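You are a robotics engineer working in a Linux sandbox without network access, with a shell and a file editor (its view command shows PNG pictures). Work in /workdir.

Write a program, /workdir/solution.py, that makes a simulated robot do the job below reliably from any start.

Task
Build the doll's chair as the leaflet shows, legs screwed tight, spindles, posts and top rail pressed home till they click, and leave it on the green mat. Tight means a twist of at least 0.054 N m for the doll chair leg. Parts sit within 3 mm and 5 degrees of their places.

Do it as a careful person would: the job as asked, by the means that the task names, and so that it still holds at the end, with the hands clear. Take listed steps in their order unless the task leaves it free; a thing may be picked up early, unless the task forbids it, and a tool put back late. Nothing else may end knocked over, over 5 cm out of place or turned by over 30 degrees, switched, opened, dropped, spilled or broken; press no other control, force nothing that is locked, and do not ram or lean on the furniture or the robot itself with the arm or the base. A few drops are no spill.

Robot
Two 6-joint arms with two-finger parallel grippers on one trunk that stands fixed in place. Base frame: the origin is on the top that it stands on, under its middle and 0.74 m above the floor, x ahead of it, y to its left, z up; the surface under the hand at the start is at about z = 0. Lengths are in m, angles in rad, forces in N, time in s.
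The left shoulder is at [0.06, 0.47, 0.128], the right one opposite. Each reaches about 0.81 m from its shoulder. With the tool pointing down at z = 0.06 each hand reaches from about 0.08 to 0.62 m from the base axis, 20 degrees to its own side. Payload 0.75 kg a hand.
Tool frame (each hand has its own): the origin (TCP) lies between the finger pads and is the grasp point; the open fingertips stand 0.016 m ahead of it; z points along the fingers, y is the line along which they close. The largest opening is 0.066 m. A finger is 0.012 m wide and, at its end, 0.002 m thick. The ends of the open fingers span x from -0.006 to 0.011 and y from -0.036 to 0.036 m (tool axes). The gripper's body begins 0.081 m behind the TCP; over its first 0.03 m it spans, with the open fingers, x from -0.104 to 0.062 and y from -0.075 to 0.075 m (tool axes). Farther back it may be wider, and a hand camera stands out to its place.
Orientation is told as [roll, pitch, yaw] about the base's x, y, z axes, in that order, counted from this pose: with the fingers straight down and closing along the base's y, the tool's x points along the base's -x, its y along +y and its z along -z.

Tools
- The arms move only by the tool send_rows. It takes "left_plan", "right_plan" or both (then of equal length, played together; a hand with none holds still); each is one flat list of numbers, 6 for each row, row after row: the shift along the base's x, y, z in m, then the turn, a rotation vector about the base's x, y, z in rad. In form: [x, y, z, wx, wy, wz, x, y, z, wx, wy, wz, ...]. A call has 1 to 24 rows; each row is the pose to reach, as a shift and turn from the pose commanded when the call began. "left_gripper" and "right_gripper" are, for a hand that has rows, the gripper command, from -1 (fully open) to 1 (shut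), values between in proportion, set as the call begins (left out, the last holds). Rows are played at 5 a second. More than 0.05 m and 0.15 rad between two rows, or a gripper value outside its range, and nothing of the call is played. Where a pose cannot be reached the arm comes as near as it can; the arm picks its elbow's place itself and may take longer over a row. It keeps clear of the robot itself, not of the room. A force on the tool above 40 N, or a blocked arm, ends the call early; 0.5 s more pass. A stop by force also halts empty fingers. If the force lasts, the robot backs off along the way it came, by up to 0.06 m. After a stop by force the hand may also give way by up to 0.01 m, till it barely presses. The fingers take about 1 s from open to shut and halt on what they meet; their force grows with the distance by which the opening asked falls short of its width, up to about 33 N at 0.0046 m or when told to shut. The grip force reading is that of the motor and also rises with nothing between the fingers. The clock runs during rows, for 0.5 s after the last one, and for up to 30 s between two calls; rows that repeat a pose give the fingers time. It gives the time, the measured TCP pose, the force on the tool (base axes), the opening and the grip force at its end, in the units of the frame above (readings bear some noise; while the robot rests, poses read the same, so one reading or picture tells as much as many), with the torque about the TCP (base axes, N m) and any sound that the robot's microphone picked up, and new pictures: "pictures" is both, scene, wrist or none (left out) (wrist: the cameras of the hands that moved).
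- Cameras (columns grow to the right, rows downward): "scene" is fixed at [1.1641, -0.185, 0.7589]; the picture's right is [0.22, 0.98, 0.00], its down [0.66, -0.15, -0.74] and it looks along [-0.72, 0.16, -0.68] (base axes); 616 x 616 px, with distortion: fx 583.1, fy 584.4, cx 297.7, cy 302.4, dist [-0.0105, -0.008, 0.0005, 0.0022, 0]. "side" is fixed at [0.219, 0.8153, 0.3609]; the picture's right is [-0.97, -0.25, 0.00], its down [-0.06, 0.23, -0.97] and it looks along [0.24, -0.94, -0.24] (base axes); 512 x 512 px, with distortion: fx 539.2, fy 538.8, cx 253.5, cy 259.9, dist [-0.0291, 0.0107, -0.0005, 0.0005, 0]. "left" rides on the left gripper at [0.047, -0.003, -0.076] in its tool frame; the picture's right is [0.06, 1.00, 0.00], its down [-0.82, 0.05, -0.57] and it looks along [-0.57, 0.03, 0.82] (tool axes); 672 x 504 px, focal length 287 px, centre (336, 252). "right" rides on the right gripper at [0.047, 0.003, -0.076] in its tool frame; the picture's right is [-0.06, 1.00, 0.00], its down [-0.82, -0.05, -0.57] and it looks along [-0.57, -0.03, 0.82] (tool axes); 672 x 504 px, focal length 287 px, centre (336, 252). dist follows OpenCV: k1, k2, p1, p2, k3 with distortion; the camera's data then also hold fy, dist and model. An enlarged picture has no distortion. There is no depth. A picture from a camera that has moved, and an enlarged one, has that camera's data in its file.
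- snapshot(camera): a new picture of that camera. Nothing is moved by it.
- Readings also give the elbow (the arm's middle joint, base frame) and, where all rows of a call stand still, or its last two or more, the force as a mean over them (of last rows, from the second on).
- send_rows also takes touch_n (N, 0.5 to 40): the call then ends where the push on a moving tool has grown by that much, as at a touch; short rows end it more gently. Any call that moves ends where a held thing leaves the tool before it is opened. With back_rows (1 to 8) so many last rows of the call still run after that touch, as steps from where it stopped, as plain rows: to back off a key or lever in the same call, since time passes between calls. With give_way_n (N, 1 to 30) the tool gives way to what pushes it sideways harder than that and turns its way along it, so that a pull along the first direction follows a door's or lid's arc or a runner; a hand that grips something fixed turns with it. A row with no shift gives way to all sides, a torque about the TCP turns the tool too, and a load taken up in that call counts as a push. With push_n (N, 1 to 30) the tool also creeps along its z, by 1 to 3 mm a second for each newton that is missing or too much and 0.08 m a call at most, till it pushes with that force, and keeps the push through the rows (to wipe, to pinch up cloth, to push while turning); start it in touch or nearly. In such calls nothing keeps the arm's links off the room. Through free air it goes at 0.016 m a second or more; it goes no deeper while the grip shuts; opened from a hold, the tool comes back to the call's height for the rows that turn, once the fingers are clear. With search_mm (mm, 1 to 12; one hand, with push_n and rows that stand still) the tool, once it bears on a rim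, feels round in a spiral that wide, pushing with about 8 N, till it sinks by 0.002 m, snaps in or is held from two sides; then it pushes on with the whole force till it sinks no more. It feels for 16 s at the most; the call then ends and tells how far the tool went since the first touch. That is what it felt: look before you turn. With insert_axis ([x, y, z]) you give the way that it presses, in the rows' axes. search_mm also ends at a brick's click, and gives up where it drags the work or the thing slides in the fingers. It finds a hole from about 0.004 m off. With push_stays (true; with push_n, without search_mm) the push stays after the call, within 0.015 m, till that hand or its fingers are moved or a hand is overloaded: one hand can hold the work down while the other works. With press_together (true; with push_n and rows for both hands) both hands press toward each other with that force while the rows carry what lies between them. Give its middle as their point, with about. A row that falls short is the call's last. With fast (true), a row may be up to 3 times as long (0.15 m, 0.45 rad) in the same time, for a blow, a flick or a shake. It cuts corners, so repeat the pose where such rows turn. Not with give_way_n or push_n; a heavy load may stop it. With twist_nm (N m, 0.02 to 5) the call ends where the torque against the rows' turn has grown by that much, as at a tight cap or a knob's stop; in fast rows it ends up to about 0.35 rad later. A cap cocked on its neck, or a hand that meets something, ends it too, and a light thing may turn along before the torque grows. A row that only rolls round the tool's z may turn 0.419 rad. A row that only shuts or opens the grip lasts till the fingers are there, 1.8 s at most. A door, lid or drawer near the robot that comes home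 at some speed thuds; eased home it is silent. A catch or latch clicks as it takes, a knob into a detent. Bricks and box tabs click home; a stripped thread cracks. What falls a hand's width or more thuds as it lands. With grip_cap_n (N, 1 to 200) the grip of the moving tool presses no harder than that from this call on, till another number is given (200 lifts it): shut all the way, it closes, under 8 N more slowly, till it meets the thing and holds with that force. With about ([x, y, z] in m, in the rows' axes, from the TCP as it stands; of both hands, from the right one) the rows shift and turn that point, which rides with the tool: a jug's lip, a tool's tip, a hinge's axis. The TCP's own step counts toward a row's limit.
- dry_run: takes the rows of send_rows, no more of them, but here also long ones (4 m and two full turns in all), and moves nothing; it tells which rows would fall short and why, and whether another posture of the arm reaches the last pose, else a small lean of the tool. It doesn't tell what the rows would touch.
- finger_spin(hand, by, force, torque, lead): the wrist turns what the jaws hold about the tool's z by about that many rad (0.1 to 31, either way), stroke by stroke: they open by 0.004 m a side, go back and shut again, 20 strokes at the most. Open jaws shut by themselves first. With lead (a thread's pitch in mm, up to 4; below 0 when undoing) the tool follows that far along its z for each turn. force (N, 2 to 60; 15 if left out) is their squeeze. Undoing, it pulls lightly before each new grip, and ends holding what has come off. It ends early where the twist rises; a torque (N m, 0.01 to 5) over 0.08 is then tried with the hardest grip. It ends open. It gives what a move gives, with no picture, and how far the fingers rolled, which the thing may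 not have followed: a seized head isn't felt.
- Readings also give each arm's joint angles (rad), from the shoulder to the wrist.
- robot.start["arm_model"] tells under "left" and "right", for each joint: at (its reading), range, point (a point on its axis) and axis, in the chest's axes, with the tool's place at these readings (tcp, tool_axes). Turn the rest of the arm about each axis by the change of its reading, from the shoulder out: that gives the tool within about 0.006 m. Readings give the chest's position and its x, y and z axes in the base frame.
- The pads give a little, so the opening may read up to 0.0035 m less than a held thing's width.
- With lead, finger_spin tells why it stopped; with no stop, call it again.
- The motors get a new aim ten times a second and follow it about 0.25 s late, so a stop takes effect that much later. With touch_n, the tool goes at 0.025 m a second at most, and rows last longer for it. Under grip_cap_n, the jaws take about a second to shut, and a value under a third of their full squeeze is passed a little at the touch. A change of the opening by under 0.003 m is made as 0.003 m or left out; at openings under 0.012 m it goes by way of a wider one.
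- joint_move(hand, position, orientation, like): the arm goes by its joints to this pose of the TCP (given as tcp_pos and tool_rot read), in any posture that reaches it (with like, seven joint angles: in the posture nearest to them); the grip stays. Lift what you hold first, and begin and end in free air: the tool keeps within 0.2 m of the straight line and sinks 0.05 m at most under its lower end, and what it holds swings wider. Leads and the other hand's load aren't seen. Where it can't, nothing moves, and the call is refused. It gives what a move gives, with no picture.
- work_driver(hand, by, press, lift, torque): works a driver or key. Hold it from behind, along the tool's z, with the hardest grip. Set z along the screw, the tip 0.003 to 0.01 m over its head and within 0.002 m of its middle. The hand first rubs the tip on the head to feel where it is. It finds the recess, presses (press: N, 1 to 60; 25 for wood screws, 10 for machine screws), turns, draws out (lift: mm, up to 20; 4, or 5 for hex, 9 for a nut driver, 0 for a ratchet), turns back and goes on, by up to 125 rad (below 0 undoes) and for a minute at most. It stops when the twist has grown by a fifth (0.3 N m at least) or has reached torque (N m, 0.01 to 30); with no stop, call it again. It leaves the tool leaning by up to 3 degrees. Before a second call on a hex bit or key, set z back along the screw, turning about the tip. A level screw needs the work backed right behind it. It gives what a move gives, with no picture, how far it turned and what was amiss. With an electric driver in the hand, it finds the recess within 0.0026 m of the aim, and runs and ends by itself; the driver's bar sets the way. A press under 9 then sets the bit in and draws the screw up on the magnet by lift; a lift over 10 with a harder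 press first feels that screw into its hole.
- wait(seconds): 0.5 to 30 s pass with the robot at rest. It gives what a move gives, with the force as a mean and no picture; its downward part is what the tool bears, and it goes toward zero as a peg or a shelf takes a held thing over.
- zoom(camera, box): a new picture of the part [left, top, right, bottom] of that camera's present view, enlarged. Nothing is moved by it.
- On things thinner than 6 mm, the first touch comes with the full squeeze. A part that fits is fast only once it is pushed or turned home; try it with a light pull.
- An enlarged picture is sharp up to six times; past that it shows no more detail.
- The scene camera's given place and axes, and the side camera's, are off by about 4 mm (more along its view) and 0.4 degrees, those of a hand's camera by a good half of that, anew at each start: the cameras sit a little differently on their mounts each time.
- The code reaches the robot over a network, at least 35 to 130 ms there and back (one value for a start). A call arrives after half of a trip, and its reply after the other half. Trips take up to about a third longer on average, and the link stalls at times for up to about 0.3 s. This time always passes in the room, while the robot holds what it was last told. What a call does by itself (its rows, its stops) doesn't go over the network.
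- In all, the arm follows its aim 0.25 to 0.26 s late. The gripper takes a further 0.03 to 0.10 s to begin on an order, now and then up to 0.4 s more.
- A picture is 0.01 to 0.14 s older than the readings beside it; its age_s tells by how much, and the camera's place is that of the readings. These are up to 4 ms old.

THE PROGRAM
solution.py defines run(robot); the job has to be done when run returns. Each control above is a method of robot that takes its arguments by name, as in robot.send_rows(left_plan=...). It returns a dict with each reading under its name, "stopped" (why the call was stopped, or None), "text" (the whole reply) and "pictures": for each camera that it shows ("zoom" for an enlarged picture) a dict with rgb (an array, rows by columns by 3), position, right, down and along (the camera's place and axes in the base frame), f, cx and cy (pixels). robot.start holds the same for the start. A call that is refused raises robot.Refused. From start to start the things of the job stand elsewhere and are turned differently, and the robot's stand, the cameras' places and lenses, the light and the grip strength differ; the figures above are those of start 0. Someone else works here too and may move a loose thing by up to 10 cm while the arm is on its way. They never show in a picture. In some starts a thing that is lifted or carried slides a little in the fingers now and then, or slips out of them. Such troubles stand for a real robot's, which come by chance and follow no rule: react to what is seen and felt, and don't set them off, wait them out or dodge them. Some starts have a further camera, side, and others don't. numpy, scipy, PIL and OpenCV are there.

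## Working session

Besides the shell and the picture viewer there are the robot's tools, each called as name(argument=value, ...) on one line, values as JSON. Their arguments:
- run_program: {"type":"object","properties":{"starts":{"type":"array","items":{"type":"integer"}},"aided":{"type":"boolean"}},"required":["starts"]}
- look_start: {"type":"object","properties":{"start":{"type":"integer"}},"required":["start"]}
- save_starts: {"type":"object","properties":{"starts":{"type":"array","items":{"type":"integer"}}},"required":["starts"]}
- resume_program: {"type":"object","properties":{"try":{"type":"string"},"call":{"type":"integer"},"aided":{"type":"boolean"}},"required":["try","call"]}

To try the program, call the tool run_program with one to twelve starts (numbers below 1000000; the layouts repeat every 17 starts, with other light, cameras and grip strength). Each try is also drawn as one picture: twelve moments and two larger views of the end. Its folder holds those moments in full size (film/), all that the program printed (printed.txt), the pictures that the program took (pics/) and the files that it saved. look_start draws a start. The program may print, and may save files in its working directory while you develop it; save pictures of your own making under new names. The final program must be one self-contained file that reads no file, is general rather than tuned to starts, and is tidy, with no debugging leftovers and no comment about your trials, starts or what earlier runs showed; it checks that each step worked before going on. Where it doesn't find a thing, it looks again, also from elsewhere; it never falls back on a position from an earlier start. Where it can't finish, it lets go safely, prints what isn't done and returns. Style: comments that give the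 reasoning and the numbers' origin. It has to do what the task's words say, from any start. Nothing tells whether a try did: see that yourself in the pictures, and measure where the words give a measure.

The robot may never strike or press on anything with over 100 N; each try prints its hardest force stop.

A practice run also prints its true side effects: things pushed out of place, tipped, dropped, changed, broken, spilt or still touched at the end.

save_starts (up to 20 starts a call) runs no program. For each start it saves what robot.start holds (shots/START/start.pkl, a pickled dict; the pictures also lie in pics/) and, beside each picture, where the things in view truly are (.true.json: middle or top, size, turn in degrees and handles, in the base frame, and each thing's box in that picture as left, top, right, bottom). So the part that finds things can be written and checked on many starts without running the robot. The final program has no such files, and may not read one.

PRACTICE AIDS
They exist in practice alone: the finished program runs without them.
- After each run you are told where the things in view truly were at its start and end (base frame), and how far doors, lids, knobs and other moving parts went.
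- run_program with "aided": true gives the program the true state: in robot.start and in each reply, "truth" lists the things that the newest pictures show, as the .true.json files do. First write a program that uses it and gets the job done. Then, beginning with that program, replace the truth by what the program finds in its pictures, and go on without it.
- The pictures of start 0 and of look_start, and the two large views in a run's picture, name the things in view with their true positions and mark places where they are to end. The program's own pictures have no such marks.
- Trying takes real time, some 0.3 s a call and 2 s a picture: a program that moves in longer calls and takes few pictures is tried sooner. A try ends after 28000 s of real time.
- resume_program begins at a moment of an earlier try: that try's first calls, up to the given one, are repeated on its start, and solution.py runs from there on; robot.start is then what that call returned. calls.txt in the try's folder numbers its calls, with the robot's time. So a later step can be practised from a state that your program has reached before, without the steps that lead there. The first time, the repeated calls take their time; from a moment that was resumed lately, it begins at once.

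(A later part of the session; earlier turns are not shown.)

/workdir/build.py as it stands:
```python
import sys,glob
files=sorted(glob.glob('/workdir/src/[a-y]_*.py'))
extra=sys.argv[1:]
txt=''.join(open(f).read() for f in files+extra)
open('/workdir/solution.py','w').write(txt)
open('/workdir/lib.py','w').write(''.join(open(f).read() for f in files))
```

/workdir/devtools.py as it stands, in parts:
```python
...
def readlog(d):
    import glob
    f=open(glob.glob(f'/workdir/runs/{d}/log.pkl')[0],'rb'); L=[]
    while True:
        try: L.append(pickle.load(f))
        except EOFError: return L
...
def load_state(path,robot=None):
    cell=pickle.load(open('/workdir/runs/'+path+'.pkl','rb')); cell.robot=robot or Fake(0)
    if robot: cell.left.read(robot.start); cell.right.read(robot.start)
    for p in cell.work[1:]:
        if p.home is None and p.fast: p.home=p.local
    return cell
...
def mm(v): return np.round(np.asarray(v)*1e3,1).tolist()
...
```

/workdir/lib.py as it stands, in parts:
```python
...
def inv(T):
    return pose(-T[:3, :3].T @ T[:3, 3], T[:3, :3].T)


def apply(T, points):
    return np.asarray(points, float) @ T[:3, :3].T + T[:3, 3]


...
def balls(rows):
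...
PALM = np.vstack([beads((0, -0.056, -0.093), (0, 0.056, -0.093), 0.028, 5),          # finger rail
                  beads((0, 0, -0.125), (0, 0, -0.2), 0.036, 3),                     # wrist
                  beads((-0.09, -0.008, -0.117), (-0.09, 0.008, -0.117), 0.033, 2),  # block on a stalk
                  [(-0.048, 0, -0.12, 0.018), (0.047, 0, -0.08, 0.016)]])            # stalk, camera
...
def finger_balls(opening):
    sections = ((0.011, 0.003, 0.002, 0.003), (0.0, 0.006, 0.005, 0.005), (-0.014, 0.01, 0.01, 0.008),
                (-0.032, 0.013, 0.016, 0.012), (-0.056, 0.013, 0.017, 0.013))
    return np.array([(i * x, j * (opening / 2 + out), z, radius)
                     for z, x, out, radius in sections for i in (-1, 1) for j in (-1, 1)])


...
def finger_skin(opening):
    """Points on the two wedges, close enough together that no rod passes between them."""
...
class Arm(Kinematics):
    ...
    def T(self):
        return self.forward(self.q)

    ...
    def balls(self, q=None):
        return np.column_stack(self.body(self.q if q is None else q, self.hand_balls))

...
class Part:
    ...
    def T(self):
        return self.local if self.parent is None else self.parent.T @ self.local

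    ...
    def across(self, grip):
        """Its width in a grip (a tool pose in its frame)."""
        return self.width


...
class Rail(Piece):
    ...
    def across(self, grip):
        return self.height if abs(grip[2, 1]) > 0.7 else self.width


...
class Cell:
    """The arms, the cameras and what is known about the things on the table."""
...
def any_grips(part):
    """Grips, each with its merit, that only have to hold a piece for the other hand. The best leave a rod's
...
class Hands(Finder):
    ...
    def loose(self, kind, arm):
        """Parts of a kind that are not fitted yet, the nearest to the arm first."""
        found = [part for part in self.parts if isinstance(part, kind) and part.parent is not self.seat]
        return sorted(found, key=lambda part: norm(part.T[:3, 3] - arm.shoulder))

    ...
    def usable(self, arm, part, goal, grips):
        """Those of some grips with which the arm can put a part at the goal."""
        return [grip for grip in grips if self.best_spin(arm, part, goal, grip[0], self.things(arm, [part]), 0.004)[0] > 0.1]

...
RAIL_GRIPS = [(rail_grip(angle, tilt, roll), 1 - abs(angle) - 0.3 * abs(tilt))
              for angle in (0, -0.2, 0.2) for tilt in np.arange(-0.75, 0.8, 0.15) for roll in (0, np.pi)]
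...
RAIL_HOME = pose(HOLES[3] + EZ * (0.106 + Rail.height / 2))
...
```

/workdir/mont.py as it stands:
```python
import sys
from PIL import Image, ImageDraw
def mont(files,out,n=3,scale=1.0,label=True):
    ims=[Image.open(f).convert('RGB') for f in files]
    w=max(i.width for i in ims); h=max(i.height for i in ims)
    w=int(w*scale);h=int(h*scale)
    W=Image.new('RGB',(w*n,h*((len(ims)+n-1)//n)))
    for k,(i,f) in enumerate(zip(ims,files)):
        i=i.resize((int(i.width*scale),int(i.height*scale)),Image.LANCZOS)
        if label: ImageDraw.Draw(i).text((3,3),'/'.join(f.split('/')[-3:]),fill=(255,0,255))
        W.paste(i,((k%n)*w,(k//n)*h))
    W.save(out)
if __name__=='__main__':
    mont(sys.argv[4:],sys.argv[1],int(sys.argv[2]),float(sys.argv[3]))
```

```bash
cd /workdir; cat final.py; cat e1.py; cat e5.py; ls runs | tail -15
```

```text
"""build the stripped solution.py"""
import glob,re,ast
txt=open('/workdir/src/_head.txt').read()+''.join(open(f).read() for f in sorted(glob.glob('/workdir/src/[a-y]_*.py')))
out=[l for l in txt.split('\n') if not re.match(r'\s*self\.(note|keep|checkpoint|mishap)\(',l) and not l.endswith('#dev')]
txt='\n'.join(out); tree=ast.parse(txt)
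open('/workdir/solution.py','w').write(txt)
names=[n.id for n in ast.walk(tree) if isinstance(n,ast.Name) and isinstance(n.ctx,ast.Load)]+[n.attr for n in ast.walk(tree) if isinstance(n,ast.Attribute) and isinstance(n.ctx,ast.Load)]
for f in ast.walk(tree):
    if isinstance(f,(ast.FunctionDef,ast.ClassDef)) and f.name not in names and f.name not in('run','__init__'): print('unused def',f.name)
    if isinstance(f,ast.FunctionDef):
        loads={n.id for n in ast.walk(f) if isinstance(n,ast.Name) and isinstance(n.ctx,ast.Load)}
        for n in ast.walk(f):
            if isinstance(n,ast.Name) and isinstance(n.ctx,ast.Store) and n.id not in loads and n.id!='_': print('unused var',f.name,n.id,n.lineno)
        for a in f.args.args:
            if a.arg not in loads and a.arg!='self': print('unused arg',f.name,a.arg)
for n in tree.body:
    if isinstance(n,ast.Assign):
        for m in ast.walk(n):
            if isinstance(m,ast.Name) and isinstance(m.ctx,ast.Store) and m.id not in names: print('unused const',m.id)
for i,l in enumerate(out):
    if re.search(r'\bmm\(|self\.true\(|truth',l): print('leftover',i+1,l)
print(len(out),'lines;',sum(len(l)>120 for l in out),'over 120, longest',max(map(len,out)))
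import sys; sys.path.insert(0,'/workdir')
from devtools import *
@guarded
def run(robot):
    Job(robot).build()
"""dev: the normal job, with the fingers opened on purpose in mid-carry and with beliefs shifted, to practise the recovery"""
import sys,os; sys.path.insert(0,'/workdir')
from devtools import *
N=int(os.getcwd().split('start')[-1]); rng=np.random.default_rng(N)
DROPS={12:rng.uniform(0,1)}
if rng.random()<0.4: DROPS[9+int(rng.integers(3))]=rng.uniform(0,.35)
MOVES={int(rng.integers(1,13)):('tray','tray','part','seat')[N%4]}
WORK=[rng.uniform(0.3,1)] if N%5==0 else []
travel0,carry0,check0=Cell.travel,Mover.carry_work,Finder.check_tray
def drop(c,arm):
    c.note('## DROP',c.load(arm).name,mm(c.load(arm).T[:3,3])); save_state(c,f'd{c.robot.n:04d}')
    if c.load(arm) is c.seat: arm.grip(0.066); arm.glide(arm.T@WIDE_BACK)
    else: arm.grip(arm.opening+0.014); arm.grip(0,200,6)
    raise Trouble('dropped on purpose')
def travel(c,arm,q,margin=0.03,**o):
    part=c.load(arm)
    if isinstance(part,Piece) and len(c.work) in DROPS and q is not None:
        share=DROPS.pop(len(c.work)); path=arm.spaced(arm.route(arm.q,q,c.obstacles(arm),margin))
        arm.follow(path[:int(share*len(path))+1]); drop(c,arm)
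    travel0(c,arm,q,margin,**o)
def carry(c,move):
    if WORK and len(c.work)==5 and move.arm is c.left:
        arm,grip=move.arm,inv(c.seat.local)
        arm.glide(move.path[0]@grip,0.004); arm.glide([T@grip for T in move.path[1:2+int(WORK.pop()*11)]],0.012); drop(c,arm)
    carry0(c,move)
def check(c,tray):
    check0(c,tray)
    if c.ready and not c.unsure and len(c.work) in MOVES:
        what=MOVES.pop(len(c.work)); own=[p for p in c.parts if p.parent is tray and (isinstance(p,Rod) or len(c.work)==12)]
        part=tray if what=='tray' else c.seat if what=='seat' else own[int(rng.integers(len(own)))]
        step=np.r_[rng.uniform(.03,.09)*level(rng.uniform(0,7)),0,0,rng.uniform(-.3,.3)]
        part.T=stepped(part.T,step); c.note('## MOVED',part.name,mm(step)); print('belief moved:',part.name)
Cell.travel=travel; Mover.carry_work=carry; Finder.check_tray=check
@guarded
def run(robot):
    Job(robot).build()
044_start64
044_start65
044_start66
044_start67
044_start68
044_start69
045_start73
045_start74
045_start76
045_start78
045_start81
045_start82
045_start83
045_start84
045_start85
```

```bash
cd /workdir; grep -n -E "seize|fetch|pick |TROUBLE|trouble|mishap" runs/045_start81/notes.txt | tail -50 | cut -c1-200; cat runs/045_start81/printed.txt | cut -c1-220 | tail -20
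```

```text
220:[757 1080s] fetch spindle left 1.0
221:[760 1086s] pick spindle [-1.2, 0.4, -0.1, -0.1, -1.2, 0.0] [0.75 0.82]
222:[762 1089s] seize 0.0 [-0.2, 0.7, 0.3, 3.1, -0.7, 2.5] [ 6.5 -2.2 -5.1]
223:[764 1092s] seized [-0.1, 0.6, 0.5, 2.7, -1.2, 2.4] 0.0072
261:[822 1164s] fetch spindle left 0.59
262:[825 1170s] pick spindle [-0.4, 0.1, -0.5, -0.5, -2.2, 0.0] [0.77 0.83]
263:[829 1176s] seize 0.0 [-0.1, -0.7, 0.4, -4.9, -3.6, 4.4] [ 7.1 -2.6 -4.7]
264:[831 1179s] seized [-0.3, -0.7, 0.7, -3.7, -1.8, 4.5] 0.0076
297:[885 1251s] fetch spindle left 0.57
298:[888 1257s] pick spindle [-0.2, 0.2, -0.3, 0.4, -0.4, 0.0] [0.69 0.84]
299:[892 1263s] seize 0.0 [-0.1, 0.5, -0.2, 6.7, 4.0, -4.0] [0.4 0.4 1.4]
300:[894 1266s] seized [-0.3, 0.7, 0.4, 0.5, 1.1, -7.3] 0.008
333:[941 1323s] fetch spindle left 0.48
334:[944 1329s] pick spindle [-4.9, 13.9, 1.2, -3.7, -3.6, 0.0] [0.25 0.05]
335:[944 1329s] !! TROUBLE the spindle is not where it was ['<lambda>:2546', 'fit_upright:2329', 'fetch:1968', 'take_up:1962', 'pick:1668']
356:[972 1353s] fetch spindle left 0.5
357:[976 1365s] pick spindle [1.0, -0.3, -2.2, -25.5, -70.7, -3.0] [0.83 0.84]
358:[978 1369s] seize 0.0 [-0.5, 0.6, 0.6, -0.7, 3.6, 1.5] [ 3.9 -1.2 -5.8]
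359:[980 1372s] seized [0.3, -0.5, 1.3, -3.8, 2.4, 4.3] 0.008
395:[1046 1454s] fetch spindle left 0.55
396:[1050 1462s] pick spindle [-0.9, 0.4, -0.7, 1.1, -1.0, -0.0] [0.76 0.84]
397:[1054 1468s] seize 0.0 [0.4, -0.1, -0.3, -7.3, 1.9, 0.4] [-2.8  2.9  2. ]
398:[1056 1471s] seized [0.9, -0.7, -0.3, -5.1, 1.5, 1.4] 0.0072
430:[1107 1540s] fetch post left 0.52
431:[1110 1546s] pick post [-1.0, 0.4, -0.3, 1.5, 0.1, -0.0] [0.67 0.78]
432:[1113 1551s] seize 0.0 [-0.4, -0.3, -0.6, 0.7, -0.6, 6.1] [-0.8  1.   3.6]
433:[1115 1554s] seized [-0.5, -0.6, -1.1, 2.5, 1.4, 5.2] 0.0114
435:[1122 1575s] !! TROUBLE dropped on purpose ['<lambda>:2546', 'fit_upright:2330', 'offer:1744', 'travel:19', 'drop:14']
450:[1146 1606s] fetch post left 0.51
451:[1150 1616s] pick post [-0.7, 0.2, -0.5, 0.2, -3.9, 0.0] [0.67 0.82]
452:[1154 1622s] seize 0.0 [0.5, 0.9, -0.4, -1.6, -0.4, 0.9] [ 0.6 -0.8  3. ]
453:[1156 1625s] seized [0.6, 0.9, -0.9, 3.0, -1.3, 3.1] 0.0114
483:[1206 1689s] fetch post left 0.36
484:[1210 1698s] pick post [-1.2, 0.5, -0.7, -0.8, 0.5, 1.2] [0.85 0.77]
486:[1212 1702s] !! TROUBLE the left arm stopped in row 7 (left hand): the force on the tool passed its limit at 44 N (the readings are from after the stop); the commanded pose is now the measured one
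495:[1231 1722s] fetch post left 0.31
496:[1235 1730s] pick post [0.3, -0.1, 0.1, 0.2, -0.1, -0.6] [0.85 0.78]
498:[1237 1734s] !! TROUBLE the left arm stopped in row 7 (left hand): the force on the tool passed its limit at 43 N (the readings are from after the stop); the commanded pose is now the measured one
507:[1256 1751s] fetch post left 0.32
508:[1260 1759s] pick post [-1.2, -1.6, 0.0, -0.7, 0.3, 3.9] [0.85 0.78]
510:[1263 1765s] !! TROUBLE the left arm stopped in row 6 (left hand): the force on the tool passed its limit at 46 N (the readings are from after the stop); the commanded pose is now the measured one
519:[1282 1782s] fetch post left 0.33
520:[1286 1790s] pick post [0.1, 0.2, -0.1, 0.7, -0.4, -1.6] [0.85 0.77]
522:[1288 1795s] !! TROUBLE the left arm stopped in row 7 (left hand): the force on the tool passed its limit at 47 N (the readings are from after the stop); the commanded pose is now the measured one
531:[1307 1811s] fetch post left 0.32
532:[1311 1819s] pick post [-0.3, 0.2, -0.2, -0.0, 0.0, -0.5] [0.85 0.78]
534:[1313 1824s] !! TROUBLE the left arm stopped in row 7 (left hand): the force on the tool passed its limit at 48 N (the readings are from after the stop); the commanded pose is now the measured one
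543:[1332 1841s] fetch post left 0.3
544:[1336 1849s] pick post [-0.7, -1.6, 0.2, 0.1, -0.1, 3.0] [0.85 0.78]
546:[1338 1853s] !! TROUBLE the left arm stopped in row 7 (left hand): the force on the tool passed its limit at 41 N (the readings are from after the stop); the commanded pose is now the measured one
belief moved: tray
While fitting a spindle: the spindle is not where it was
While fitting a post: dropped on purpose
While fitting a post: the left arm stopped in row 7 (left hand): the force on the tool passed its limit at 44 N (the readings are from after the stop); the commanded pose is now the measured one
While fitting a post: the left arm stopped in row 7 (left hand): the force on the tool passed its limit at 43 N (the readings are from after the stop); the commanded pose is now the measured one
While fitting a post: the left arm stopped in row 6 (left hand): the force on the tool passed its limit at 46 N (the readings are from after the stop); the commanded pose is now the measured one
While fitting a post: the left arm stopped in row 7 (left hand): the force on the tool passed its limit at 47 N (the readings are from after the stop); the commanded pose is now the measured one
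While fitting a post: the left arm stopped in row 7 (left hand): the force on the tool passed its limit at 48 N (the readings are from after the stop); the commanded pose is now the measured one
While fitting a post: the left arm stopped in row 7 (left hand): the force on the tool passed its limit at 41 N (the readings are from after the stop); the commanded pose is now the measured one
Not done: posts to fit: 1; rails to fit: 1; the finished chair was not seen standing on the mat
```

```bash
cd /workdir; cat devtools.py | head -120; ls runs/045_start81 | grep -E "^x|^d" ; sed -n 484,488p runs/045_start81/notes.txt | cut -c1-400; grep -n "121[0-3]" runs/045_start81/calls.txt | cut -c1-300
```

```text
import pickle, time, numpy as np
import lib
from lib import *
np.set_printoptions(legacy='1.25',suppress=True,linewidth=200)
class Rec:
    """robot wrapper that logs every call"""
    def __init__(s,robot,log=False):
        s.r=robot; s.start=robot.start; s.Refused=robot.Refused; s.log=log
        s.f=open('log.pkl','wb'); pickle.dump(('start',{},robot.start,0),s.f); s.n=0; s.truth=robot.start.get('truth'); s.t=robot.start['t']
    def __getattr__(s,name):
        def f(**k):
            t=time.time(); s.n+=1
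            r=getattr(s.r,name)(**k)
            if r.get('truth'): s.truth=r['truth']
            s.t=r.get('t',s.t)
            x=[l for l in r['text'].split('\n') if l and not l.startswith(('left','right','chest','t:','stops so far','pic','zoom','truth'))]
            if name in('zoom','snapshot'): x=[l for l in x if 'heard' in l]
            if x: print('   >>',s.n,name,x,file=LOG,flush=True)
            pickle.dump((name,k,{a:b for a,b in r.items() if a!='pictures' or s.log},time.time()-t),s.f); s.f.flush()
            return r
        return f
class _Log:
    f=None
    def write(s,t):
        s.f=s.f or open('notes.txt','w'); s.f.write(t)
    def flush(s): s.f.flush()
LOG=_Log()
def readlog(d):
    import glob
    f=open(glob.glob(f'/workdir/runs/{d}/log.pkl')[0],'rb'); L=[]
    while True:
        try: L.append(pickle.load(f))
        except EOFError: return L
def truth_pose(t):
    R=rot(EZ*np.radians(t['yaw']))
    if t.get('tilt',0)>90: R=R@rot(EX*np.pi)
    return pose(t.get('centre',t.get('top')),R)
def truth_parts(cell,truth,n=None):
    cell.truth0=truth
    cell.seat=Seat(truth_pose(named(truth,'seat')[0])); cell.mat.T=shifted(truth_pose(named(truth,'mat')[0]),-EZ*MAT_TOP)
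    lf=named(truth,'leaflet'); c,yaw=(lf[0]['centre'],lf[0]['yaw']) if lf else LEAF[n]
    cell.leaflet.T=pose([c[0],c[1],0],rot(EZ*np.radians(yaw))); cell.parts=[cell.leaflet,cell.mat,cell.seat]
    for k,K in (('chair leg',Leg),('thin',Spindle),('post',Post)):
        cell.parts+=[K(pose(np.array(t['centre'])-EZ*K.length/2)) for t in named(truth,k)]
    cell.parts+=[Rail(truth_pose(t)@pose([0,0.0115,0])) for t in named(truth,'rail')]
    legs=named(truth,'chair leg'); g=pose(np.mean([l['centre'] for l in legs],0)*[1,1,0],truth_pose(dict(legs[0],tilt=0))[:3,:3])
    cell.tray=LegTray(g@pose([0,.05,0]))
    po=named(truth,'post'); t2=UprightTray(pose(np.mean([l['centre'] for l in po],0)*[1,1,0],truth_pose(po[0])[:3,:3])@pose([0,-.02,0]))
    for p in cell.parts:
        if p.name in('leg','rail'): p.attach(cell.tray)
        if p.name in('spindle','post'): p.attach(t2)
    cell.parts+=[cell.tray,t2]
def guarded(f):
    def run(robot):
        import traceback
        try: f(Rec(robot))
        except Exception as e: print('FAIL',repr(e)[:200],[f'{t.name}:{t.lineno}' for t in traceback.extract_tb(e.__traceback__)[1:]])
    return run
def save_state(cell,name):
    r=cell.robot; cell.robot=None
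    for o in (*cell.arms,cell.scene): o.lens.rgb=None
    pickle.dump(cell,open(name+'.pkl','wb')); cell.robot=r
def load_state(path,robot=None):
    cell=pickle.load(open('/workdir/runs/'+path+'.pkl','rb')); cell.robot=robot or Fake(0)
    if robot: cell.left.read(robot.start); cell.right.read(robot.start)
    for p in cell.work[1:]:
        if p.home is None and p.fast: p.home=p.local
    return cell
def _checkpoint(s,what): save_state(s,f's{s.robot.n:04d}')
def _mishap(s,e):
    import traceback
    s.note('!! TROUBLE',e,[f'{t.name}:{t.lineno}' for t in traceback.extract_tb(e.__traceback__)[1:]]); save_state(s,f'x{s.robot.n:04d}')
    s.keep('trouble',[s.look(o) for o in (s.scene,*s.arms)],[p for p in s.parts if p.name not in('tray','mat','leaflet')])
Cell.checkpoint=_checkpoint; Cell.mishap=_mishap
def mm(v): return np.round(np.asarray(v)*1e3,1).tolist()
def named(T,n): return [t for t in T if n in t['name']]
def stash(p,name):
    p=copy.copy(p); p.rgb=p.rgb.astype(np.uint8); p.owner=None; p.__dict__.pop('shade',0); pickle.dump(p,open(name+'.pic','wb'))
def unstash(path):
    p=pickle.load(open('/workdir/runs/'+path+'.pic','rb')); p.rgb=p.rgb.astype(np.float32); p.blockers=getattr(p,'blockers',np.zeros((0,4))); return p
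def overlay(p,shape,T,col=(255,0,255),im=None):
    im=p.rgb[...,::-1].astype(np.uint8).copy() if im is None else im
    pts,_,_=outline(p,[(apply(T,c),t) for c,t in shape])
    for u in p.project(pts): cv2.circle(im,(int(round(u[0]*16)),int(round(u[1]*16))),16,col,-1,cv2.LINE_AA,4)
    return im
def row(ims):
    h=max(i.shape[0] for i in ims); return np.hstack([np.pad(i,((0,h-i.shape[0]),(0,0),(0,0))) for i in ims])
def _note(s,*a): print(f'[{s.robot.n} {s.robot.t:.0f}s]',*a,file=LOG,flush=True)
def _keep(s,tag,pictures,parts=(),T=None):
    ims=[]
    for p in pictures:
        im=p.rgb[...,::-1].astype(np.uint8).copy(); q=copy.copy(p); q.blockers=np.zeros((0,4))
        for k,part in enumerate(parts): overlay(q,part.shape,T if T is not None and k==0 else part.T,(255,0,255) if k==0 else (0,255,0),im)
        ims.append(im)
    cv2.imwrite(f'k{s.robot.n:04d}_{tag}.jpg',row(ims),[cv2.IMWRITE_JPEG_QUALITY,88])
def _true(s,part):
    """truth entry nearest to the part (needs an aided run)"""
    if not s.robot.truth: return None
    s.look(s.scene)
    key={'leg':'chair leg','spindle':'thin'}.get(part.name,part.name); c=part.corners() if part.shape else part.T[None,:3,3]; c=(c.min(0)+c.max(0))/2
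    t=min(named(s.robot.truth,key),key=lambda t:norm(t['centre']-c),default=None)
    return t and (t['centre'],t['yaw'],t.get('tilt'),t['foot_top_z'])
Cell.note=_note; Cell.keep=_keep; Cell.true=_true; lib.mm=mm
LEAF={1:([0.175,-0.246],136),6:([0.194,-0.293],147)}
class Fake:
    def __init__(s,n):
        import glob,json
        s.start=pickle.load(open(f'/workdir/shots/{n}/start.pkl','rb')); s.n=s.t=0; T=[]
        for f in sorted(glob.glob(f'/workdir/shots/{n}/pics/*.true.json')):
            for t in json.load(open(f))['things']:
                if not any(t['name']==u['name'] and t.get('centre')==u.get('centre') for u in T): T.append(t)
        s.truth=T
def fake_cell(n):
    r=Fake(n); c=Job(r); truth_parts(c,r.truth,n); c.left.q=c.right.q=PARKED; return c
SHOTS=(0,1,2,3,5,6,8,10,12,13,14,15,16)
def fake_stool(n,yaw=None):
    c=fake_cell(n)
    for leg,i in zip(c.loose(Leg,c.right),INSERTS): leg.parent,leg.local,leg.fast=c.seat,leg_place(i,leg.shank),True; leg.home=leg.local
    if yaw is not None: c.seat.T=upturned_seat(*c.mat.T[:2,3],yaw)
    return c
d1120.pkl
x0944.pkl
x1122.pkl
x1212.pkl
x1237.pkl
x1263.pkl
x1288.pkl
x1313.pkl
x1338.pkl
[1210 1698s] pick post [-1.2, 0.5, -0.7, -0.8, 0.5, 1.2] [0.85 0.77]
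   >> 1212 send_rows ['stopped in row 7 (left hand): the force on the tool passed its limit at 44 N (the readings are from after the stop); the commanded pose is now the measured one']
[1212 1702s] !! TROUBLE the left arm stopped in row 7 (left hand): the force on the tool passed its limit at 44 N (the readings are from after the stop); the commanded pose is now the measured one ['<lambda>:2546', 'fit_upright:2329', 'fetch:1968', 'take_up:1962', 'pick:1672', 'seize:1680', 'glide:462', 'follow:373', 'command:350', 'send:357']
[1215 1702s] == freeing the hands
[1221 1711s] == looking how things stand
850:850 1210.3 s send_rows
1210:1210 1697.9 s zoom
1211:1211 1700.0 s send_rows
1212:1212 1701.9 s send_rows
1213:1213 1702.0 s snapshot
```

```bash
cd /workdir; python3 build.py; cat > /tmp/a.py <<'E'
import sys; sys.path.insert(0,'/workdir')
from devtools import *
for x in ('x1212','x1237','x1263','x1288'):
    c=load_state('045_start81/'+x); a=c.left
    p=c.loose(Post,a)[0]
    print(x,'q',a.q.round(2),'tcp',mm(a.T[:3,3]),'z',a.T[:3,2].round(2),'y',a.T[:3,1].round(2),'open',a.opening,'force',a.force)
    print('  part',mm(p.ends), 'skin low',mm(apply(a.T,finger_skin(a.opening))[:,2].min()), 'palm low', mm((apply(a.T,PALM[:,:3])[:,2]-PALM[:,3]).min()), 'bias',mm(a.bias))
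    b=apply(a.T,PALM[:,:3]); print('  palm',mm(b[[0,4,7,8,9,11]]))
L=readlog('045_start81')
for i in (1211,1212):
    n,k,r,_=L[i]; print(n,{a:(np.reshape(b,(-1,6)).round(4) if 'plan' in a else b) for a,b in k.items()}, r['left_tcp_pos'], r['left_contact_force'])
E
python3 /tmp/a.py; rm -f view/a.png; python3 mont.py view/a.png 1 0.8 runs/045_start81/k1215_trouble.jpg
```

```text
x1212 q [-1.41 -0.12  2.51  0.01  0.99  0.78] tcp [82.5, 290.8, 19.7] z [-0.07  0.21 -0.97] y [ 0.84 -0.52 -0.17] open 0.0304 force [-0.9  0.3  5.6]
  part [[137.4, 378.4, 8.0], [71.4, 273.4, 5.8]] skin low 0.2 palm low 72.6 bias [[5.0, 10.1, 12.0, -0.4, 0.1, 2.0], [5.0, -3.9, 2.1, -0.4, 0.1, 2.0]]
  palm [[42.3, 300.2, 120.1], [136.1, 242.3, 100.6], [96.9, 248.7, 214.7], [35.5, 195.7, 122.6], [48.9, 187.4, 119.8], [113.7, 313.0, 104.2]]
x1237 q [-1.41 -0.11  2.51  0.01  0.99  0.78] tcp [82.6, 289.2, 19.8] z [-0.07  0.21 -0.97] y [ 0.84 -0.51 -0.17] open 0.0308 force [-1.4  1.5  5.5]
  part [[137.7, 378.3, 8.1], [71.6, 273.4, 5.9]] skin low 0.3 palm low 72.7 bias [[-0.7, -0.3, -2.7, 2.0, 2.7, -3.3], [-0.7, -5.2, 0.5, 2.0, 2.7, -3.3]]
  palm [[42.4, 298.4, 120.2], [136.4, 240.8, 100.7], [97.2, 247.1, 214.8], [36.0, 193.9, 122.7], [49.5, 185.7, 119.9], [113.7, 311.5, 104.3]]
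x1263 q [-1.41 -0.12  2.51  0.01  0.99  0.79] tcp [82.2, 288.8, 19.7] z [-0.08  0.2  -0.98] y [ 0.84 -0.52 -0.17] open 0.0308 force [-1.3  0.9  4.9]
  part [[137.5, 378.1, 8.2], [71.6, 273.2, 6.0]] skin low 0.3 palm low 72.8 bias [[1.2, -1.6, -2.4, -0.2, 1.5, 0.1], [1.2, 0.9, 3.4, -0.2, 1.5, 0.1]]
  palm [[42.4, 298.9, 120.2], [136.1, 240.6, 100.8], [97.3, 248.0, 214.9], [35.5, 194.4, 123.5], [48.8, 186.1, 120.7], [113.8, 311.4, 104.0]]
x1288 q [-1.41 -0.11  2.51  0.01  0.99  0.78] tcp [81.9, 289.2, 19.8] z [-0.07  0.21 -0.97] y [ 0.84 -0.52 -0.18] open 0.0308 force [-1.   0.8  5.7]
  part [[137.6, 378.4, 8.1], [71.6, 273.5, 5.8]] skin low 0.3 palm low 72.6 bias [[-1.0, -1.8, -0.9, -0.7, 3.1, -0.8], [-1.0, 1.2, -1.3, -0.7, 3.1, -0.8]]
  palm [[42.0, 298.8, 120.3], [135.6, 240.5, 100.6], [96.7, 247.2, 214.8], [34.8, 194.3, 122.9], [48.2, 186.0, 120.1], [113.4, 311.3, 104.2]]
send_rows {'left_plan': array([[-0.0012,  0.0021, -0.0073, -0.0006,  0.0035,  0.0004],
       [-0.0021,  0.0037, -0.0147, -0.0034,  0.0031, -0.0022],
       [-0.0031,  0.0053, -0.0222, -0.0061,  0.0027, -0.0047],
       [-0.0041,  0.0069, -0.0296, -0.0089,  0.0023, -0.0072],
       [-0.0051,  0.0086, -0.0371, -0.0116,  0.002 , -0.0097],
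       [-0.005 ,  0.0077, -0.0356, -0.0195,  0.0008, -0.0097],
       [-0.0051,  0.0086, -0.0371, -0.0116,  0.002 , -0.0097]])} [0.0908, 0.2934, 0.0224] [0.5, -1.1, 2.9]
send_rows {'left_plan': array([[-0.0001,  0.0009, -0.0016,  0.0045,  0.0017, -0.001 ],
       [-0.0002,  0.0008, -0.0035,  0.004 ,  0.0017, -0.0012],
       [-0.0003,  0.0007, -0.0054,  0.0036,  0.0017, -0.0013],
       [-0.0003,  0.0006, -0.0073,  0.0031,  0.0017, -0.0015],
       [-0.0004,  0.0005, -0.0092,  0.0026,  0.0018, -0.0016],
       [-0.0004,  0.0004, -0.0111,  0.0022,  0.0018, -0.0018],
       [-0.0005,  0.0002, -0.013 ,  0.0017,  0.0018, -0.0019]])} [0.0908, 0.294, 0.0189] [-0.9, 0.3, 5.6]
```

View /workdir/view/a.png

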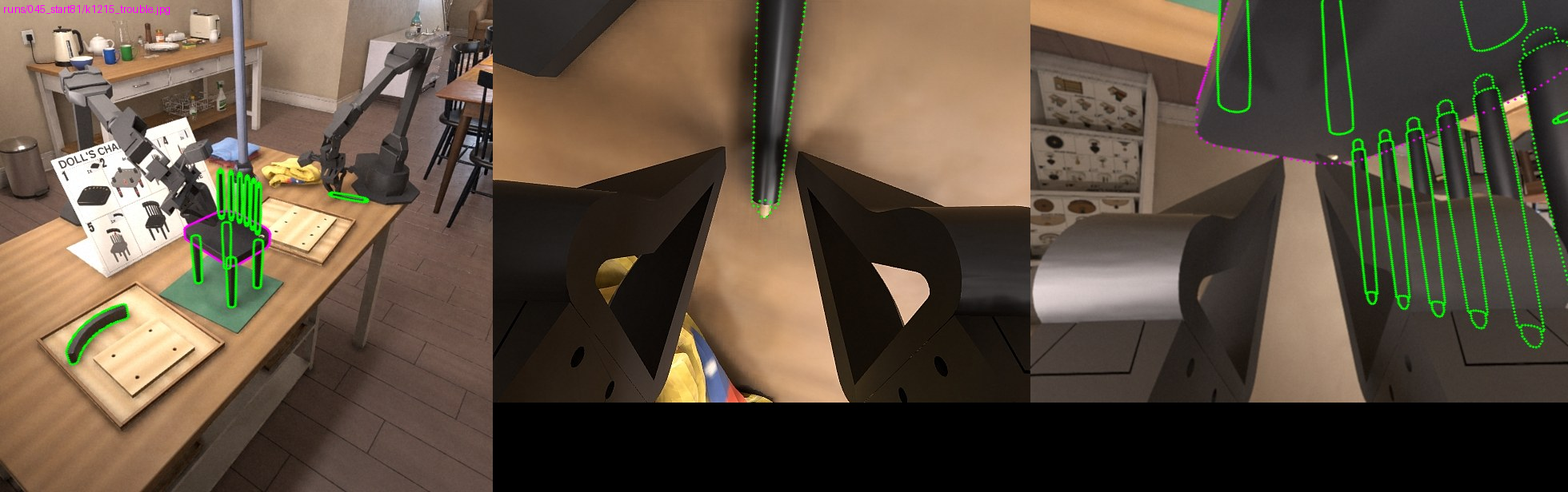

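```bash
cd /workdir; grep -n -E "seize|fetch|pick |TROUBLE|##|meeting|restage" runs/045_start74/notes.txt | tail -42 | cut -c1-190; echo; n=$(grep -n "TROUBLE the seat is not" runs/045_start84/notes.txt | head -1 | cut -d: -f1); sed -n "$((n-16)),$((n+14))p" runs/045_start84/notes.txt | cut -c1-170
```

```text
359:[967 1380s] pick spindle [0.4, -0.0, 0.2, 1.0, -0.3, 0.0] [0.66 0.83]
360:[969 1384s] seize 0.0 [-0.5, 0.7, 1.3, -4.6, 1.8, -4.0] [ 2.3 -1.  -2.2]
361:[971 1387s] seized [-0.4, 0.5, 0.9, 0.9, 3.2, -3.8] 0.0074
393:[1025 1458s] fetch post left 0.66
394:[1028 1463s] pick post [0.3, 0.0, 0.1, 0.9, -1.8, 0.0] [0.55 0.79]
395:[1030 1466s] seize 0.0 [-0.2, 0.7, 1.8, -1.9, 1.8, -2.8] [-1.3  2.1  1.4]
396:[1032 1470s] seized [-0.5, 0.4, 1.7, -2.8, -1.3, -2.9] 0.0107
425:[1079 1533s] ## MOVED post [-48.3, -50.9, 0.0, 0.0, 0.0, 14.7]
426:[1079 1533s] fetch post left 0.66
427:[1084 1549s] pick post [3.6, -6.0, 0.1, 0.4, 0.9, -0.0] [0.18 0.03]
428:[1084 1549s] !! TROUBLE the post is not where it was ['<lambda>:2546', 'fit_upright:2329', 'fetch:1968', 'take_up:1962', 'pick:1668']
467:[1157 1680s] fetch post left 0.23
468:[1161 1691s] pick post [1.1, 4.0, 2.0, -7.0, -7.5, 25.9] [0.78 0.6 ]
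469:[1165 1698s] seize 10.9 [-0.2, -0.0, 8.4, -0.5, -0.2, 6.1] [-0.7 11.6 23.1]
470:[1166 1704s] !! TROUBLE the fingers missed the post ['<lambda>:2546', 'fit_upright:2329', 'fetch:1968', 'take_up:1962', 'pick:1672', 'seize:1682', 'take:415']
479:[1184 1727s] fetch post left 0.23
480:[1187 1734s] pick post [-4.4, 0.2, 0.2, -6.6, -7.0, -4.9] [0.73 0.73]
481:[1189 1738s] seize 6.4 [-0.1, -0.0, 5.5, -3.1, 3.3, 6.1] [-0.8  6.7 19.8]
482:[1190 1741s] seized [2.2, -0.4, 5.2, -7.8, 7.8, 10.8] 0.0111
484:[1191 1744s] !! TROUBLE the left arm stopped in row 8 (left hand): the held thing left the tool; the commanded pose is now the measured one ['<lambda>:2546', 'fit_upright:2329', 'fetch:1
495:[1212 1770s] fetch post left 0.25
496:[1216 1782s] pick post [-0.0, -1.1, 1.9, -2.5, -2.7, -1.2] [0.85 0.8 ]
497:[1218 1786s] seize 8.0 [-0.5, -0.5, 5.5, -3.2, -0.3, 7.8] [-2.9 10.4 16.6]
498:[1219 1788s] seized [0.8, -1.1, 5.3, -3.8, -3.4, -0.9] 0.0115
500:[1221 1793s] !! TROUBLE the right arm stopped in row 1 (left hand): the held thing left the tool; the commanded pose is now the measured one ['<lambda>:2546', 'fit_upright:2330', 'offer:
511:[1243 1824s] fetch post left 0.26
512:[1247 1836s] pick post [-0.6, 0.2, 2.4, -5.5, -5.6, 2.3] [0.84 0.74]
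513:[1250 1841s] seize 10.8 [0.2, 0.3, 7.6, -2.2, -2.9, 6.7] [-1.7 11.8 25.7]
514:[1251 1843s] seized [5.3, 0.5, 5.9, -6.4, -5.7, 12.5] 0.0115
551:[1314 1944s] restage 0.66 [556.9, -297.5, -448.3]
552:[1318 1952s] pick rail [-0.1, 0.1, 0.1, 0.9, 1.6, -3.6] [0.71 0.84]
553:[1319 1955s] seize 0.0 [-0.7, 0.5, 0.2, 2.5, 2.4, 0.8] [ 2.  -0.4  3.3]
554:[1321 1958s] seized [-0.3, 1.2, 0.5, 1.7, 1.7, 0.7] 0.0166
555:[1324 1968s] ## DROP rail [556.0, -303.9, 57.3]
556:[1326 1972s] !! TROUBLE dropped on purpose ['fit_rail:2440', 'fetch:1968', 'take_up:1949', 'restage:1940', 'lay:1750', 'travel:19', 'drop:14']
588:[1405 2112s] fetch rail right 0.67
589:[1408 2116s] pick rail [3.4, 2.1, -1.9, 20.3, 1.2, 41.9] [0.1  0.12]
590:[1408 2116s] !! TROUBLE the rail is not where it was ['fit_rail:2440', 'fetch:1968', 'take_up:1962', 'pick:1668']
610:[1440 2171s] fetch rail right 0.61
611:[1443 2174s] pick rail [0.6, 0.3, 2.4, 10.2, -1.4, -4.7] [0.6  0.67]
612:[1444 2177s] seize 0.0 [0.0, -0.4, -1.7, -6.0, 3.4, -2.4] [-2.5 -1.1  2.4]
613:[1446 2180s] seized [-0.2, -0.2, -2.1, 0.9, 6.0, -3.8] 0.0166

[945 1342s] pick spindle [-0.3, 0.1, -0.1, 1.5, 1.7, -0.0] [0.53 0.82]
[947 1346s] seize 0.0 [-0.5, 0.7, 0.4, 0.8, -0.2, -5.9] [ 3.3 -0.3 -3.8]
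[949 1349s] seized [-0.8, 0.6, 0.6, -1.1, 0.3, -6.0] 0.0076
[955 1362s] work [-0.2, -1.1, 0.0, 0.0, 0.0, -4.7] 0.69 0
[955 1362s] discs 7 [-0.1, 0.2, 2.3]
[956 1362s] held [-0.0, 0.3, 0.4, 0.3, -5.3, 0.0] [0.71 0.77 0.53]
[963 1372s] above [-0.4, -0.2, 3.9]
[965 1375s] push 3 [0.1, 0.1, 0.7, -0.4, 6.6, -2.0] [-10.    4.4   0.2]
[966 1376s] push 6 [-0.4, 0.3, 2.2, -3.9, 1.7, -1.3] [-9.2  5.2  3.5]
[967 1376s] push 9 [-0.5, 0.4, 2.5, -4.1, 0.7, -2.4] [-5.4  3.   7.2]
[969 1378s] enter -0.5 [2.0, -0.7, 0.5]
[971 1378s] work [0.1, 0.1, 0.0, 0.0, 0.0, 19.3] 0.47 0.8
[971 1378s] discs 5 [-0.2, 1.2, -9.6]
[972 1378s] held [-0.5, -0.1, -0.0, 1.0, 5.3, 0.0] [0.75 0.73 0.61]
[972 1378s] entered [1.0, -2.7, 0.4]
[975 1381s] work [1.6, 5.5, 0.0, 0.0, 0.0, 42.4] 0.27 0.8
[975 1381s] !! TROUBLE the seat is not where it was ['<lambda>:2546', 'fit_upright:2331', 'enter:1814', 'inspect:1779']
[978 1381s] == freeing the hands
[983 1389s] == looking how things stand
[988 1405s] match seat scene [-3.3, 5.3, 0.0, 0.0, 0.0, -14.9] [0.17]
[989 1405s] seek seat scene [372.2, 20.8, 599.9] [0.57]
[990 1405s] match seat scene [-53.0, 73.9, -5.5, -0.0, 0.0, 120.8] [0.48]
[991 1405s] match leaflet scene [-0.0, -0.0, 0.0, 0.0, 0.0, -0.1] [0.87]
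[992 1405s] match mat scene [-0.6, -0.1, 0.0, 0.0, 0.0, -1.4] [0.95]
[993 1405s] match rail scene [0.0, -0.0, 0.0, 0.0, 0.0, 0.0] [0.8]
[994 1405s] == standing the chair on the mat
[995 1405s] match mat scene [-0.0, 0.0, 0.0, 0.0, 0.0, 0.1] [0.95]
[1002 1428s] work [-1.8, 0.8, 0.0, -0.0, -0.0, -85.1] 0.4 0.8
[1002 1428s] discs 1 [-0.5, -1.0, 7.5]
[1005 1435s] taken 0.022 [0.2, -0.0, 4.7, 13.5, -6.1, 7.5]
[1008 1442s] carried 0.0216 [0.8, 0.9, -1.0, -3.4, -11.9, -0.9] [426.9, -53.0, 167.0] ([0.429, -0.049, 0.171], 38.0, 2, [0.156, 0.186])
```

```bash
cd /workdir; ls runs/045_start84 | grep -E "^k09[5-9]"; rm -f view/a.png; python3 mont.py view/a.png 1 0.62 runs/045_start84/k0956_inspect.jpg runs/045_start84/k0972_inspect.jpg runs/045_start84/k0978_trouble.jpg
```

```text
k0956_inspect.jpg
k0972_inspect.jpg
k0978_trouble.jpg
k0990_seek.jpg
```

View /workdir/view/a.png

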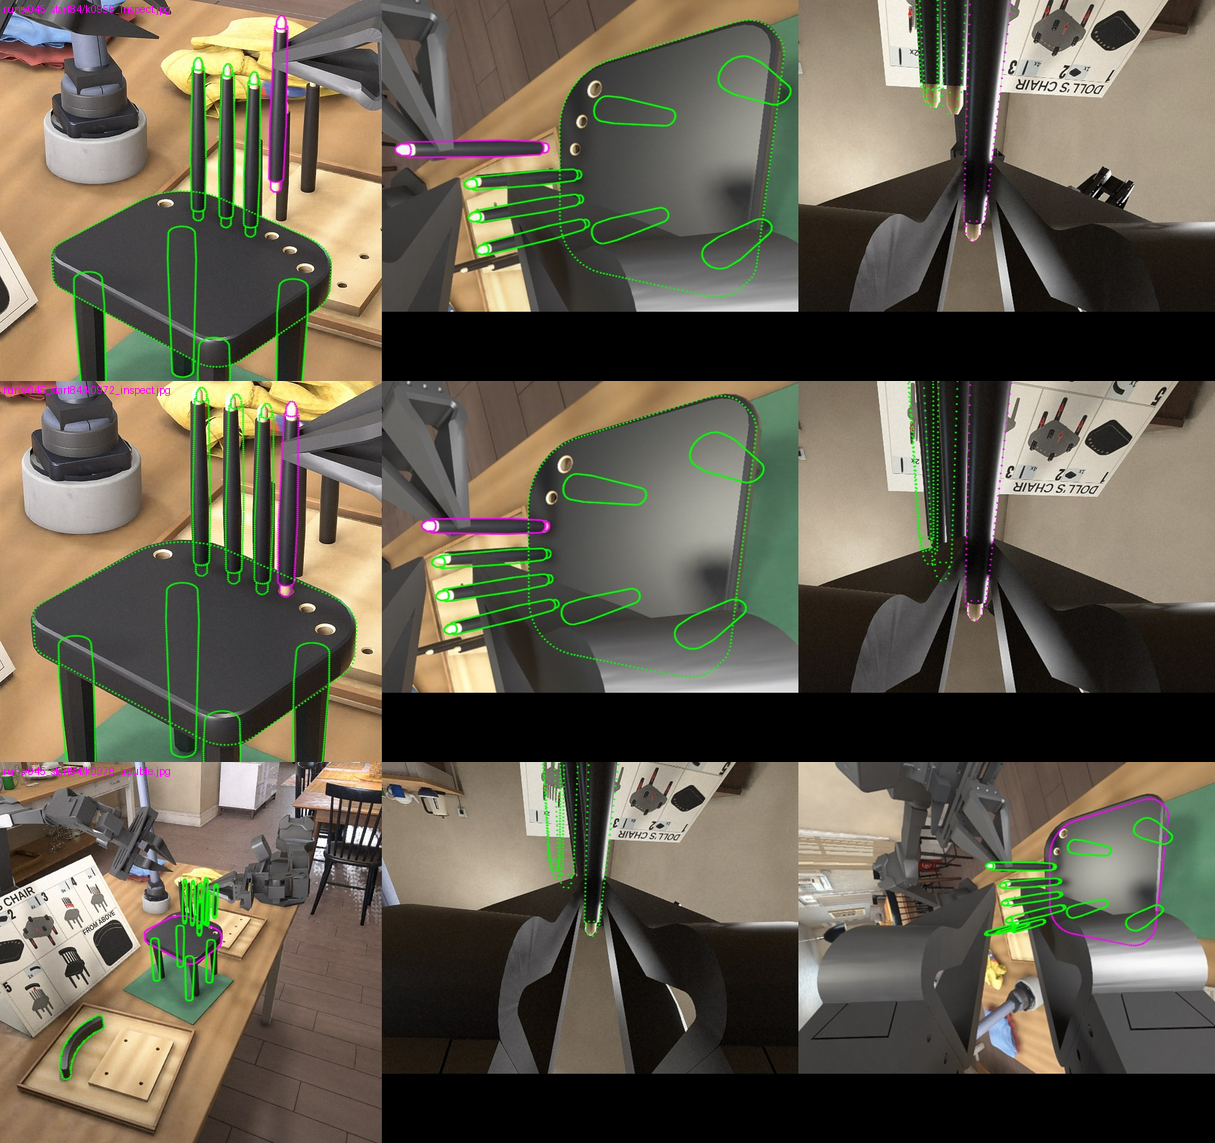

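```bash
cd /workdir; grep -E "meeting|fetch rail|TROUBLE" runs/045_start73/notes.txt | tail -22 | cut -c1-130; ls runs/045_start73 | grep -E "^x" | tr '\n' ' '
```

```text
[1073 1578s] !! TROUBLE dropped on purpose ['<lambda>:2546', 'fit_upright:2330', 'offer:1744', 'travel:19', 'drop:14']
[1168 1730s] fetch rail right 0.24
[1171 1736s] !! TROUBLE the rail is not where it was ['fit_rail:2440', 'fetch:1968', 'take_up:1962', 'pick:1668']
[1236 1847s] fetch rail right 0.45
[1252 1880s] !! TROUBLE dropped on purpose ['fit_rail:2441', 'offer:1744', 'travel:19', 'drop:14']
[1280 1932s] fetch rail right 0.62
[1288 1945s] meeting right 0.25 [-42.7, -17.7, 0.0]
[1306 1984s] meeting left 0.2 [49.7, -1.1, 0.0]
[1324 2027s] meeting right 0.23 [-46.2, -9.4, 13.0]
[1342 2064s] meeting left 0.22 [46.7, -9.6, -13.0]
[1361 2107s] meeting right 0.22 [-52.3, -2.8, 0.0]
[1379 2142s] !! TROUBLE no good grip on the rail ['fit_rail:2440', 'fetch:1974']
[1402 2176s] !! TROUBLE no place to lay the rail down ['fit_rail:2437', 'true_up:2432', 'straighten:2409', 'approach:1654', 'put_a
[1424 2208s] !! TROUBLE no place to lay the rail down ['fit_rail:2437', 'true_up:2432', 'straighten:2409', 'approach:1654', 'put_a
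[1446 2240s] !! TROUBLE no place to lay the rail down ['fit_rail:2437', 'true_up:2432', 'straighten:2409', 'approach:1654', 'put_a
[1454 2249s] !! TROUBLE no place to lay the rail down ['<lambda>:2577', 'put_aside:1772']
x1073.pkl x1171.pkl x1252.pkl x1379.pkl x1402.pkl x1424.pkl x1446.pkl x1454.pkl 
```

```bash
cd /workdir; cat > /tmp/a.py <<'E'
import sys; sys.path.insert(0,'/workdir')
from devtools import *
Cell.note=lambda s,*a:None
c=load_state('045_start73/x1379'); rail=c.loose(Rail,c.right)[0]
print(rail.parent.name, mm(inv(rail.local)[:3,3]))
goal=c.seat.T@RAIL_HOME
U=c.usable(c.right,rail,goal,RAIL_GRIPS); print(len(U),[(mm(g[:3,3]),g[:3,2].round(2).tolist(),round(m,2)) for g,m in U][:12])
G=any_grips(rail)
hand=lambda o:np.vstack([PALM,finger_balls(o)])
def gap(g,h):
    a,b=hand(rail.across(g)),hand(0.037)
    B=balls(np.c_[apply(g,a[:,:3]),a[:,3]])
    return min((B(apply(h,PALM[:,:3]))-PALM[:,3]).min()/0.03,B(apply(h,finger_skin(0.037))).min()/0.008,1)
import collections
R=collections.defaultdict(list)
for i,(g,m) in enumerate(G):
    R[(i//40,i%4)].append(max(gap(g,h)*k for h,k in U))
for k in sorted(R): print(k,np.round(R[k],2))
E
python3 /tmp/a.py
```

```text
left [-52.4, -3.2, 0.2]
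18 [([1.1, 0.0, 13.0], [0.43, 0.0, -0.9], 0.86), ([1.1, 0.0, 13.0], [0.43, 0.0, -0.9], 0.86), ([2.6, 0.0, 13.0], [0.56, 0.0, -0.83], 0.82), ([2.6, 0.0, 13.0], [0.56, 0.0, -0.83], 0.82), ([5.1, 0.0, 13.0], [0.68, 0.0, -0.73], 0.77), ([5.1, 0.0, 13.0], [0.68, 0.0, -0.73], 0.77), ([-23.2, -2.3, 13.0], [0.29, 0.06, -0.96], 0.71), ([-23.2, -2.3, 13.0], [0.29, 0.06, -0.96], 0.71), ([-22.5, -2.1, 13.0], [0.43, 0.09, -0.9], 0.66), ([-22.5, -2.1, 13.0], [0.43, 0.09, -0.9], 0.66), ([-21.0, -1.8, 13.0], [0.55, 0.11, -0.83], 0.62), ([-21.0, -1.8, 13.0], [0.55, 0.11, -0.83], 0.62)]
(0, 0) [-0.69 -0.69 -0.67 -0.73 -0.73 -0.84 -0.54 -0.6  -0.45 -0.44]
(0, 1) [0.86 0.86 0.86 0.86 0.86 0.86 0.86 0.86 0.86 0.86]
(0, 2) [ 0.41  0.41  0.04  0.04 -0.68 -0.68 -0.34 -0.34 -0.57 -0.57]
(0, 3) [-0.52 -0.52  0.05  0.05  0.18  0.18  0.24  0.24  0.28  0.28]
(1, 0) [-0.55 -0.55 -0.48 -0.5  -0.68 -0.68 -0.72 -0.85 -0.55 -0.55]
(1, 1) [0.71 0.71 0.83 0.83 0.71 0.71 0.71 0.71 0.71 0.71]
(1, 2) [-0.26 -0.26 -0.5  -0.5  -0.68 -0.68 -0.38 -0.38 -0.25 -0.25]
(1, 3) [-0.25 -0.25 -0.28 -0.28 -0.27 -0.27  0.01  0.01 -0.11 -0.11]
(2, 0) [-0.01 -0.01 -0.18 -0.18 -0.64 -0.75 -0.7  -0.77 -0.74 -0.74]
(2, 1) [0.63 0.63 0.64 0.64 0.64 0.64 0.63 0.63 0.63 0.63]
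(2, 2) [-0.7  -0.7  -0.4  -0.4  -0.51 -0.51 -0.07 -0.07  0.62  0.62]
(2, 3) [ 0.71  0.71  0.67  0.67 -0.01 -0.01 -0.38 -0.38 -0.43 -0.43]
(3, 0) [ 0.62  0.55  0.37  0.08 -0.18 -0.34 -0.68 -0.79 -0.89 -0.89]
(3, 1) [0.86 0.86 0.86 0.86 0.86 0.86 0.86 0.86 0.86 0.86]
(3, 2) [-0.64 -0.64 -0.5  -0.5   0.06  0.06  0.71  0.71  0.81  0.81]
(3, 3) [0.86 0.86 0.86 0.86 0.71 0.71 0.71 0.71 0.04 0.04]
(4, 0) [ 0.82  0.73  0.57  0.3   0.25 -0.26  0.04 -0.69 -0.88 -0.88]
(4, 1) [0.86 0.86 0.86 0.86 0.86 0.86 0.86 0.86 0.86 0.86]
(4, 2) [-0.7  -0.7  -0.06 -0.08  0.58  0.57  0.86  0.86  0.86  0.86]
(4, 3) [0.86 0.86 0.86 0.86 0.86 0.86 0.86 0.86 0.71 0.71]
```

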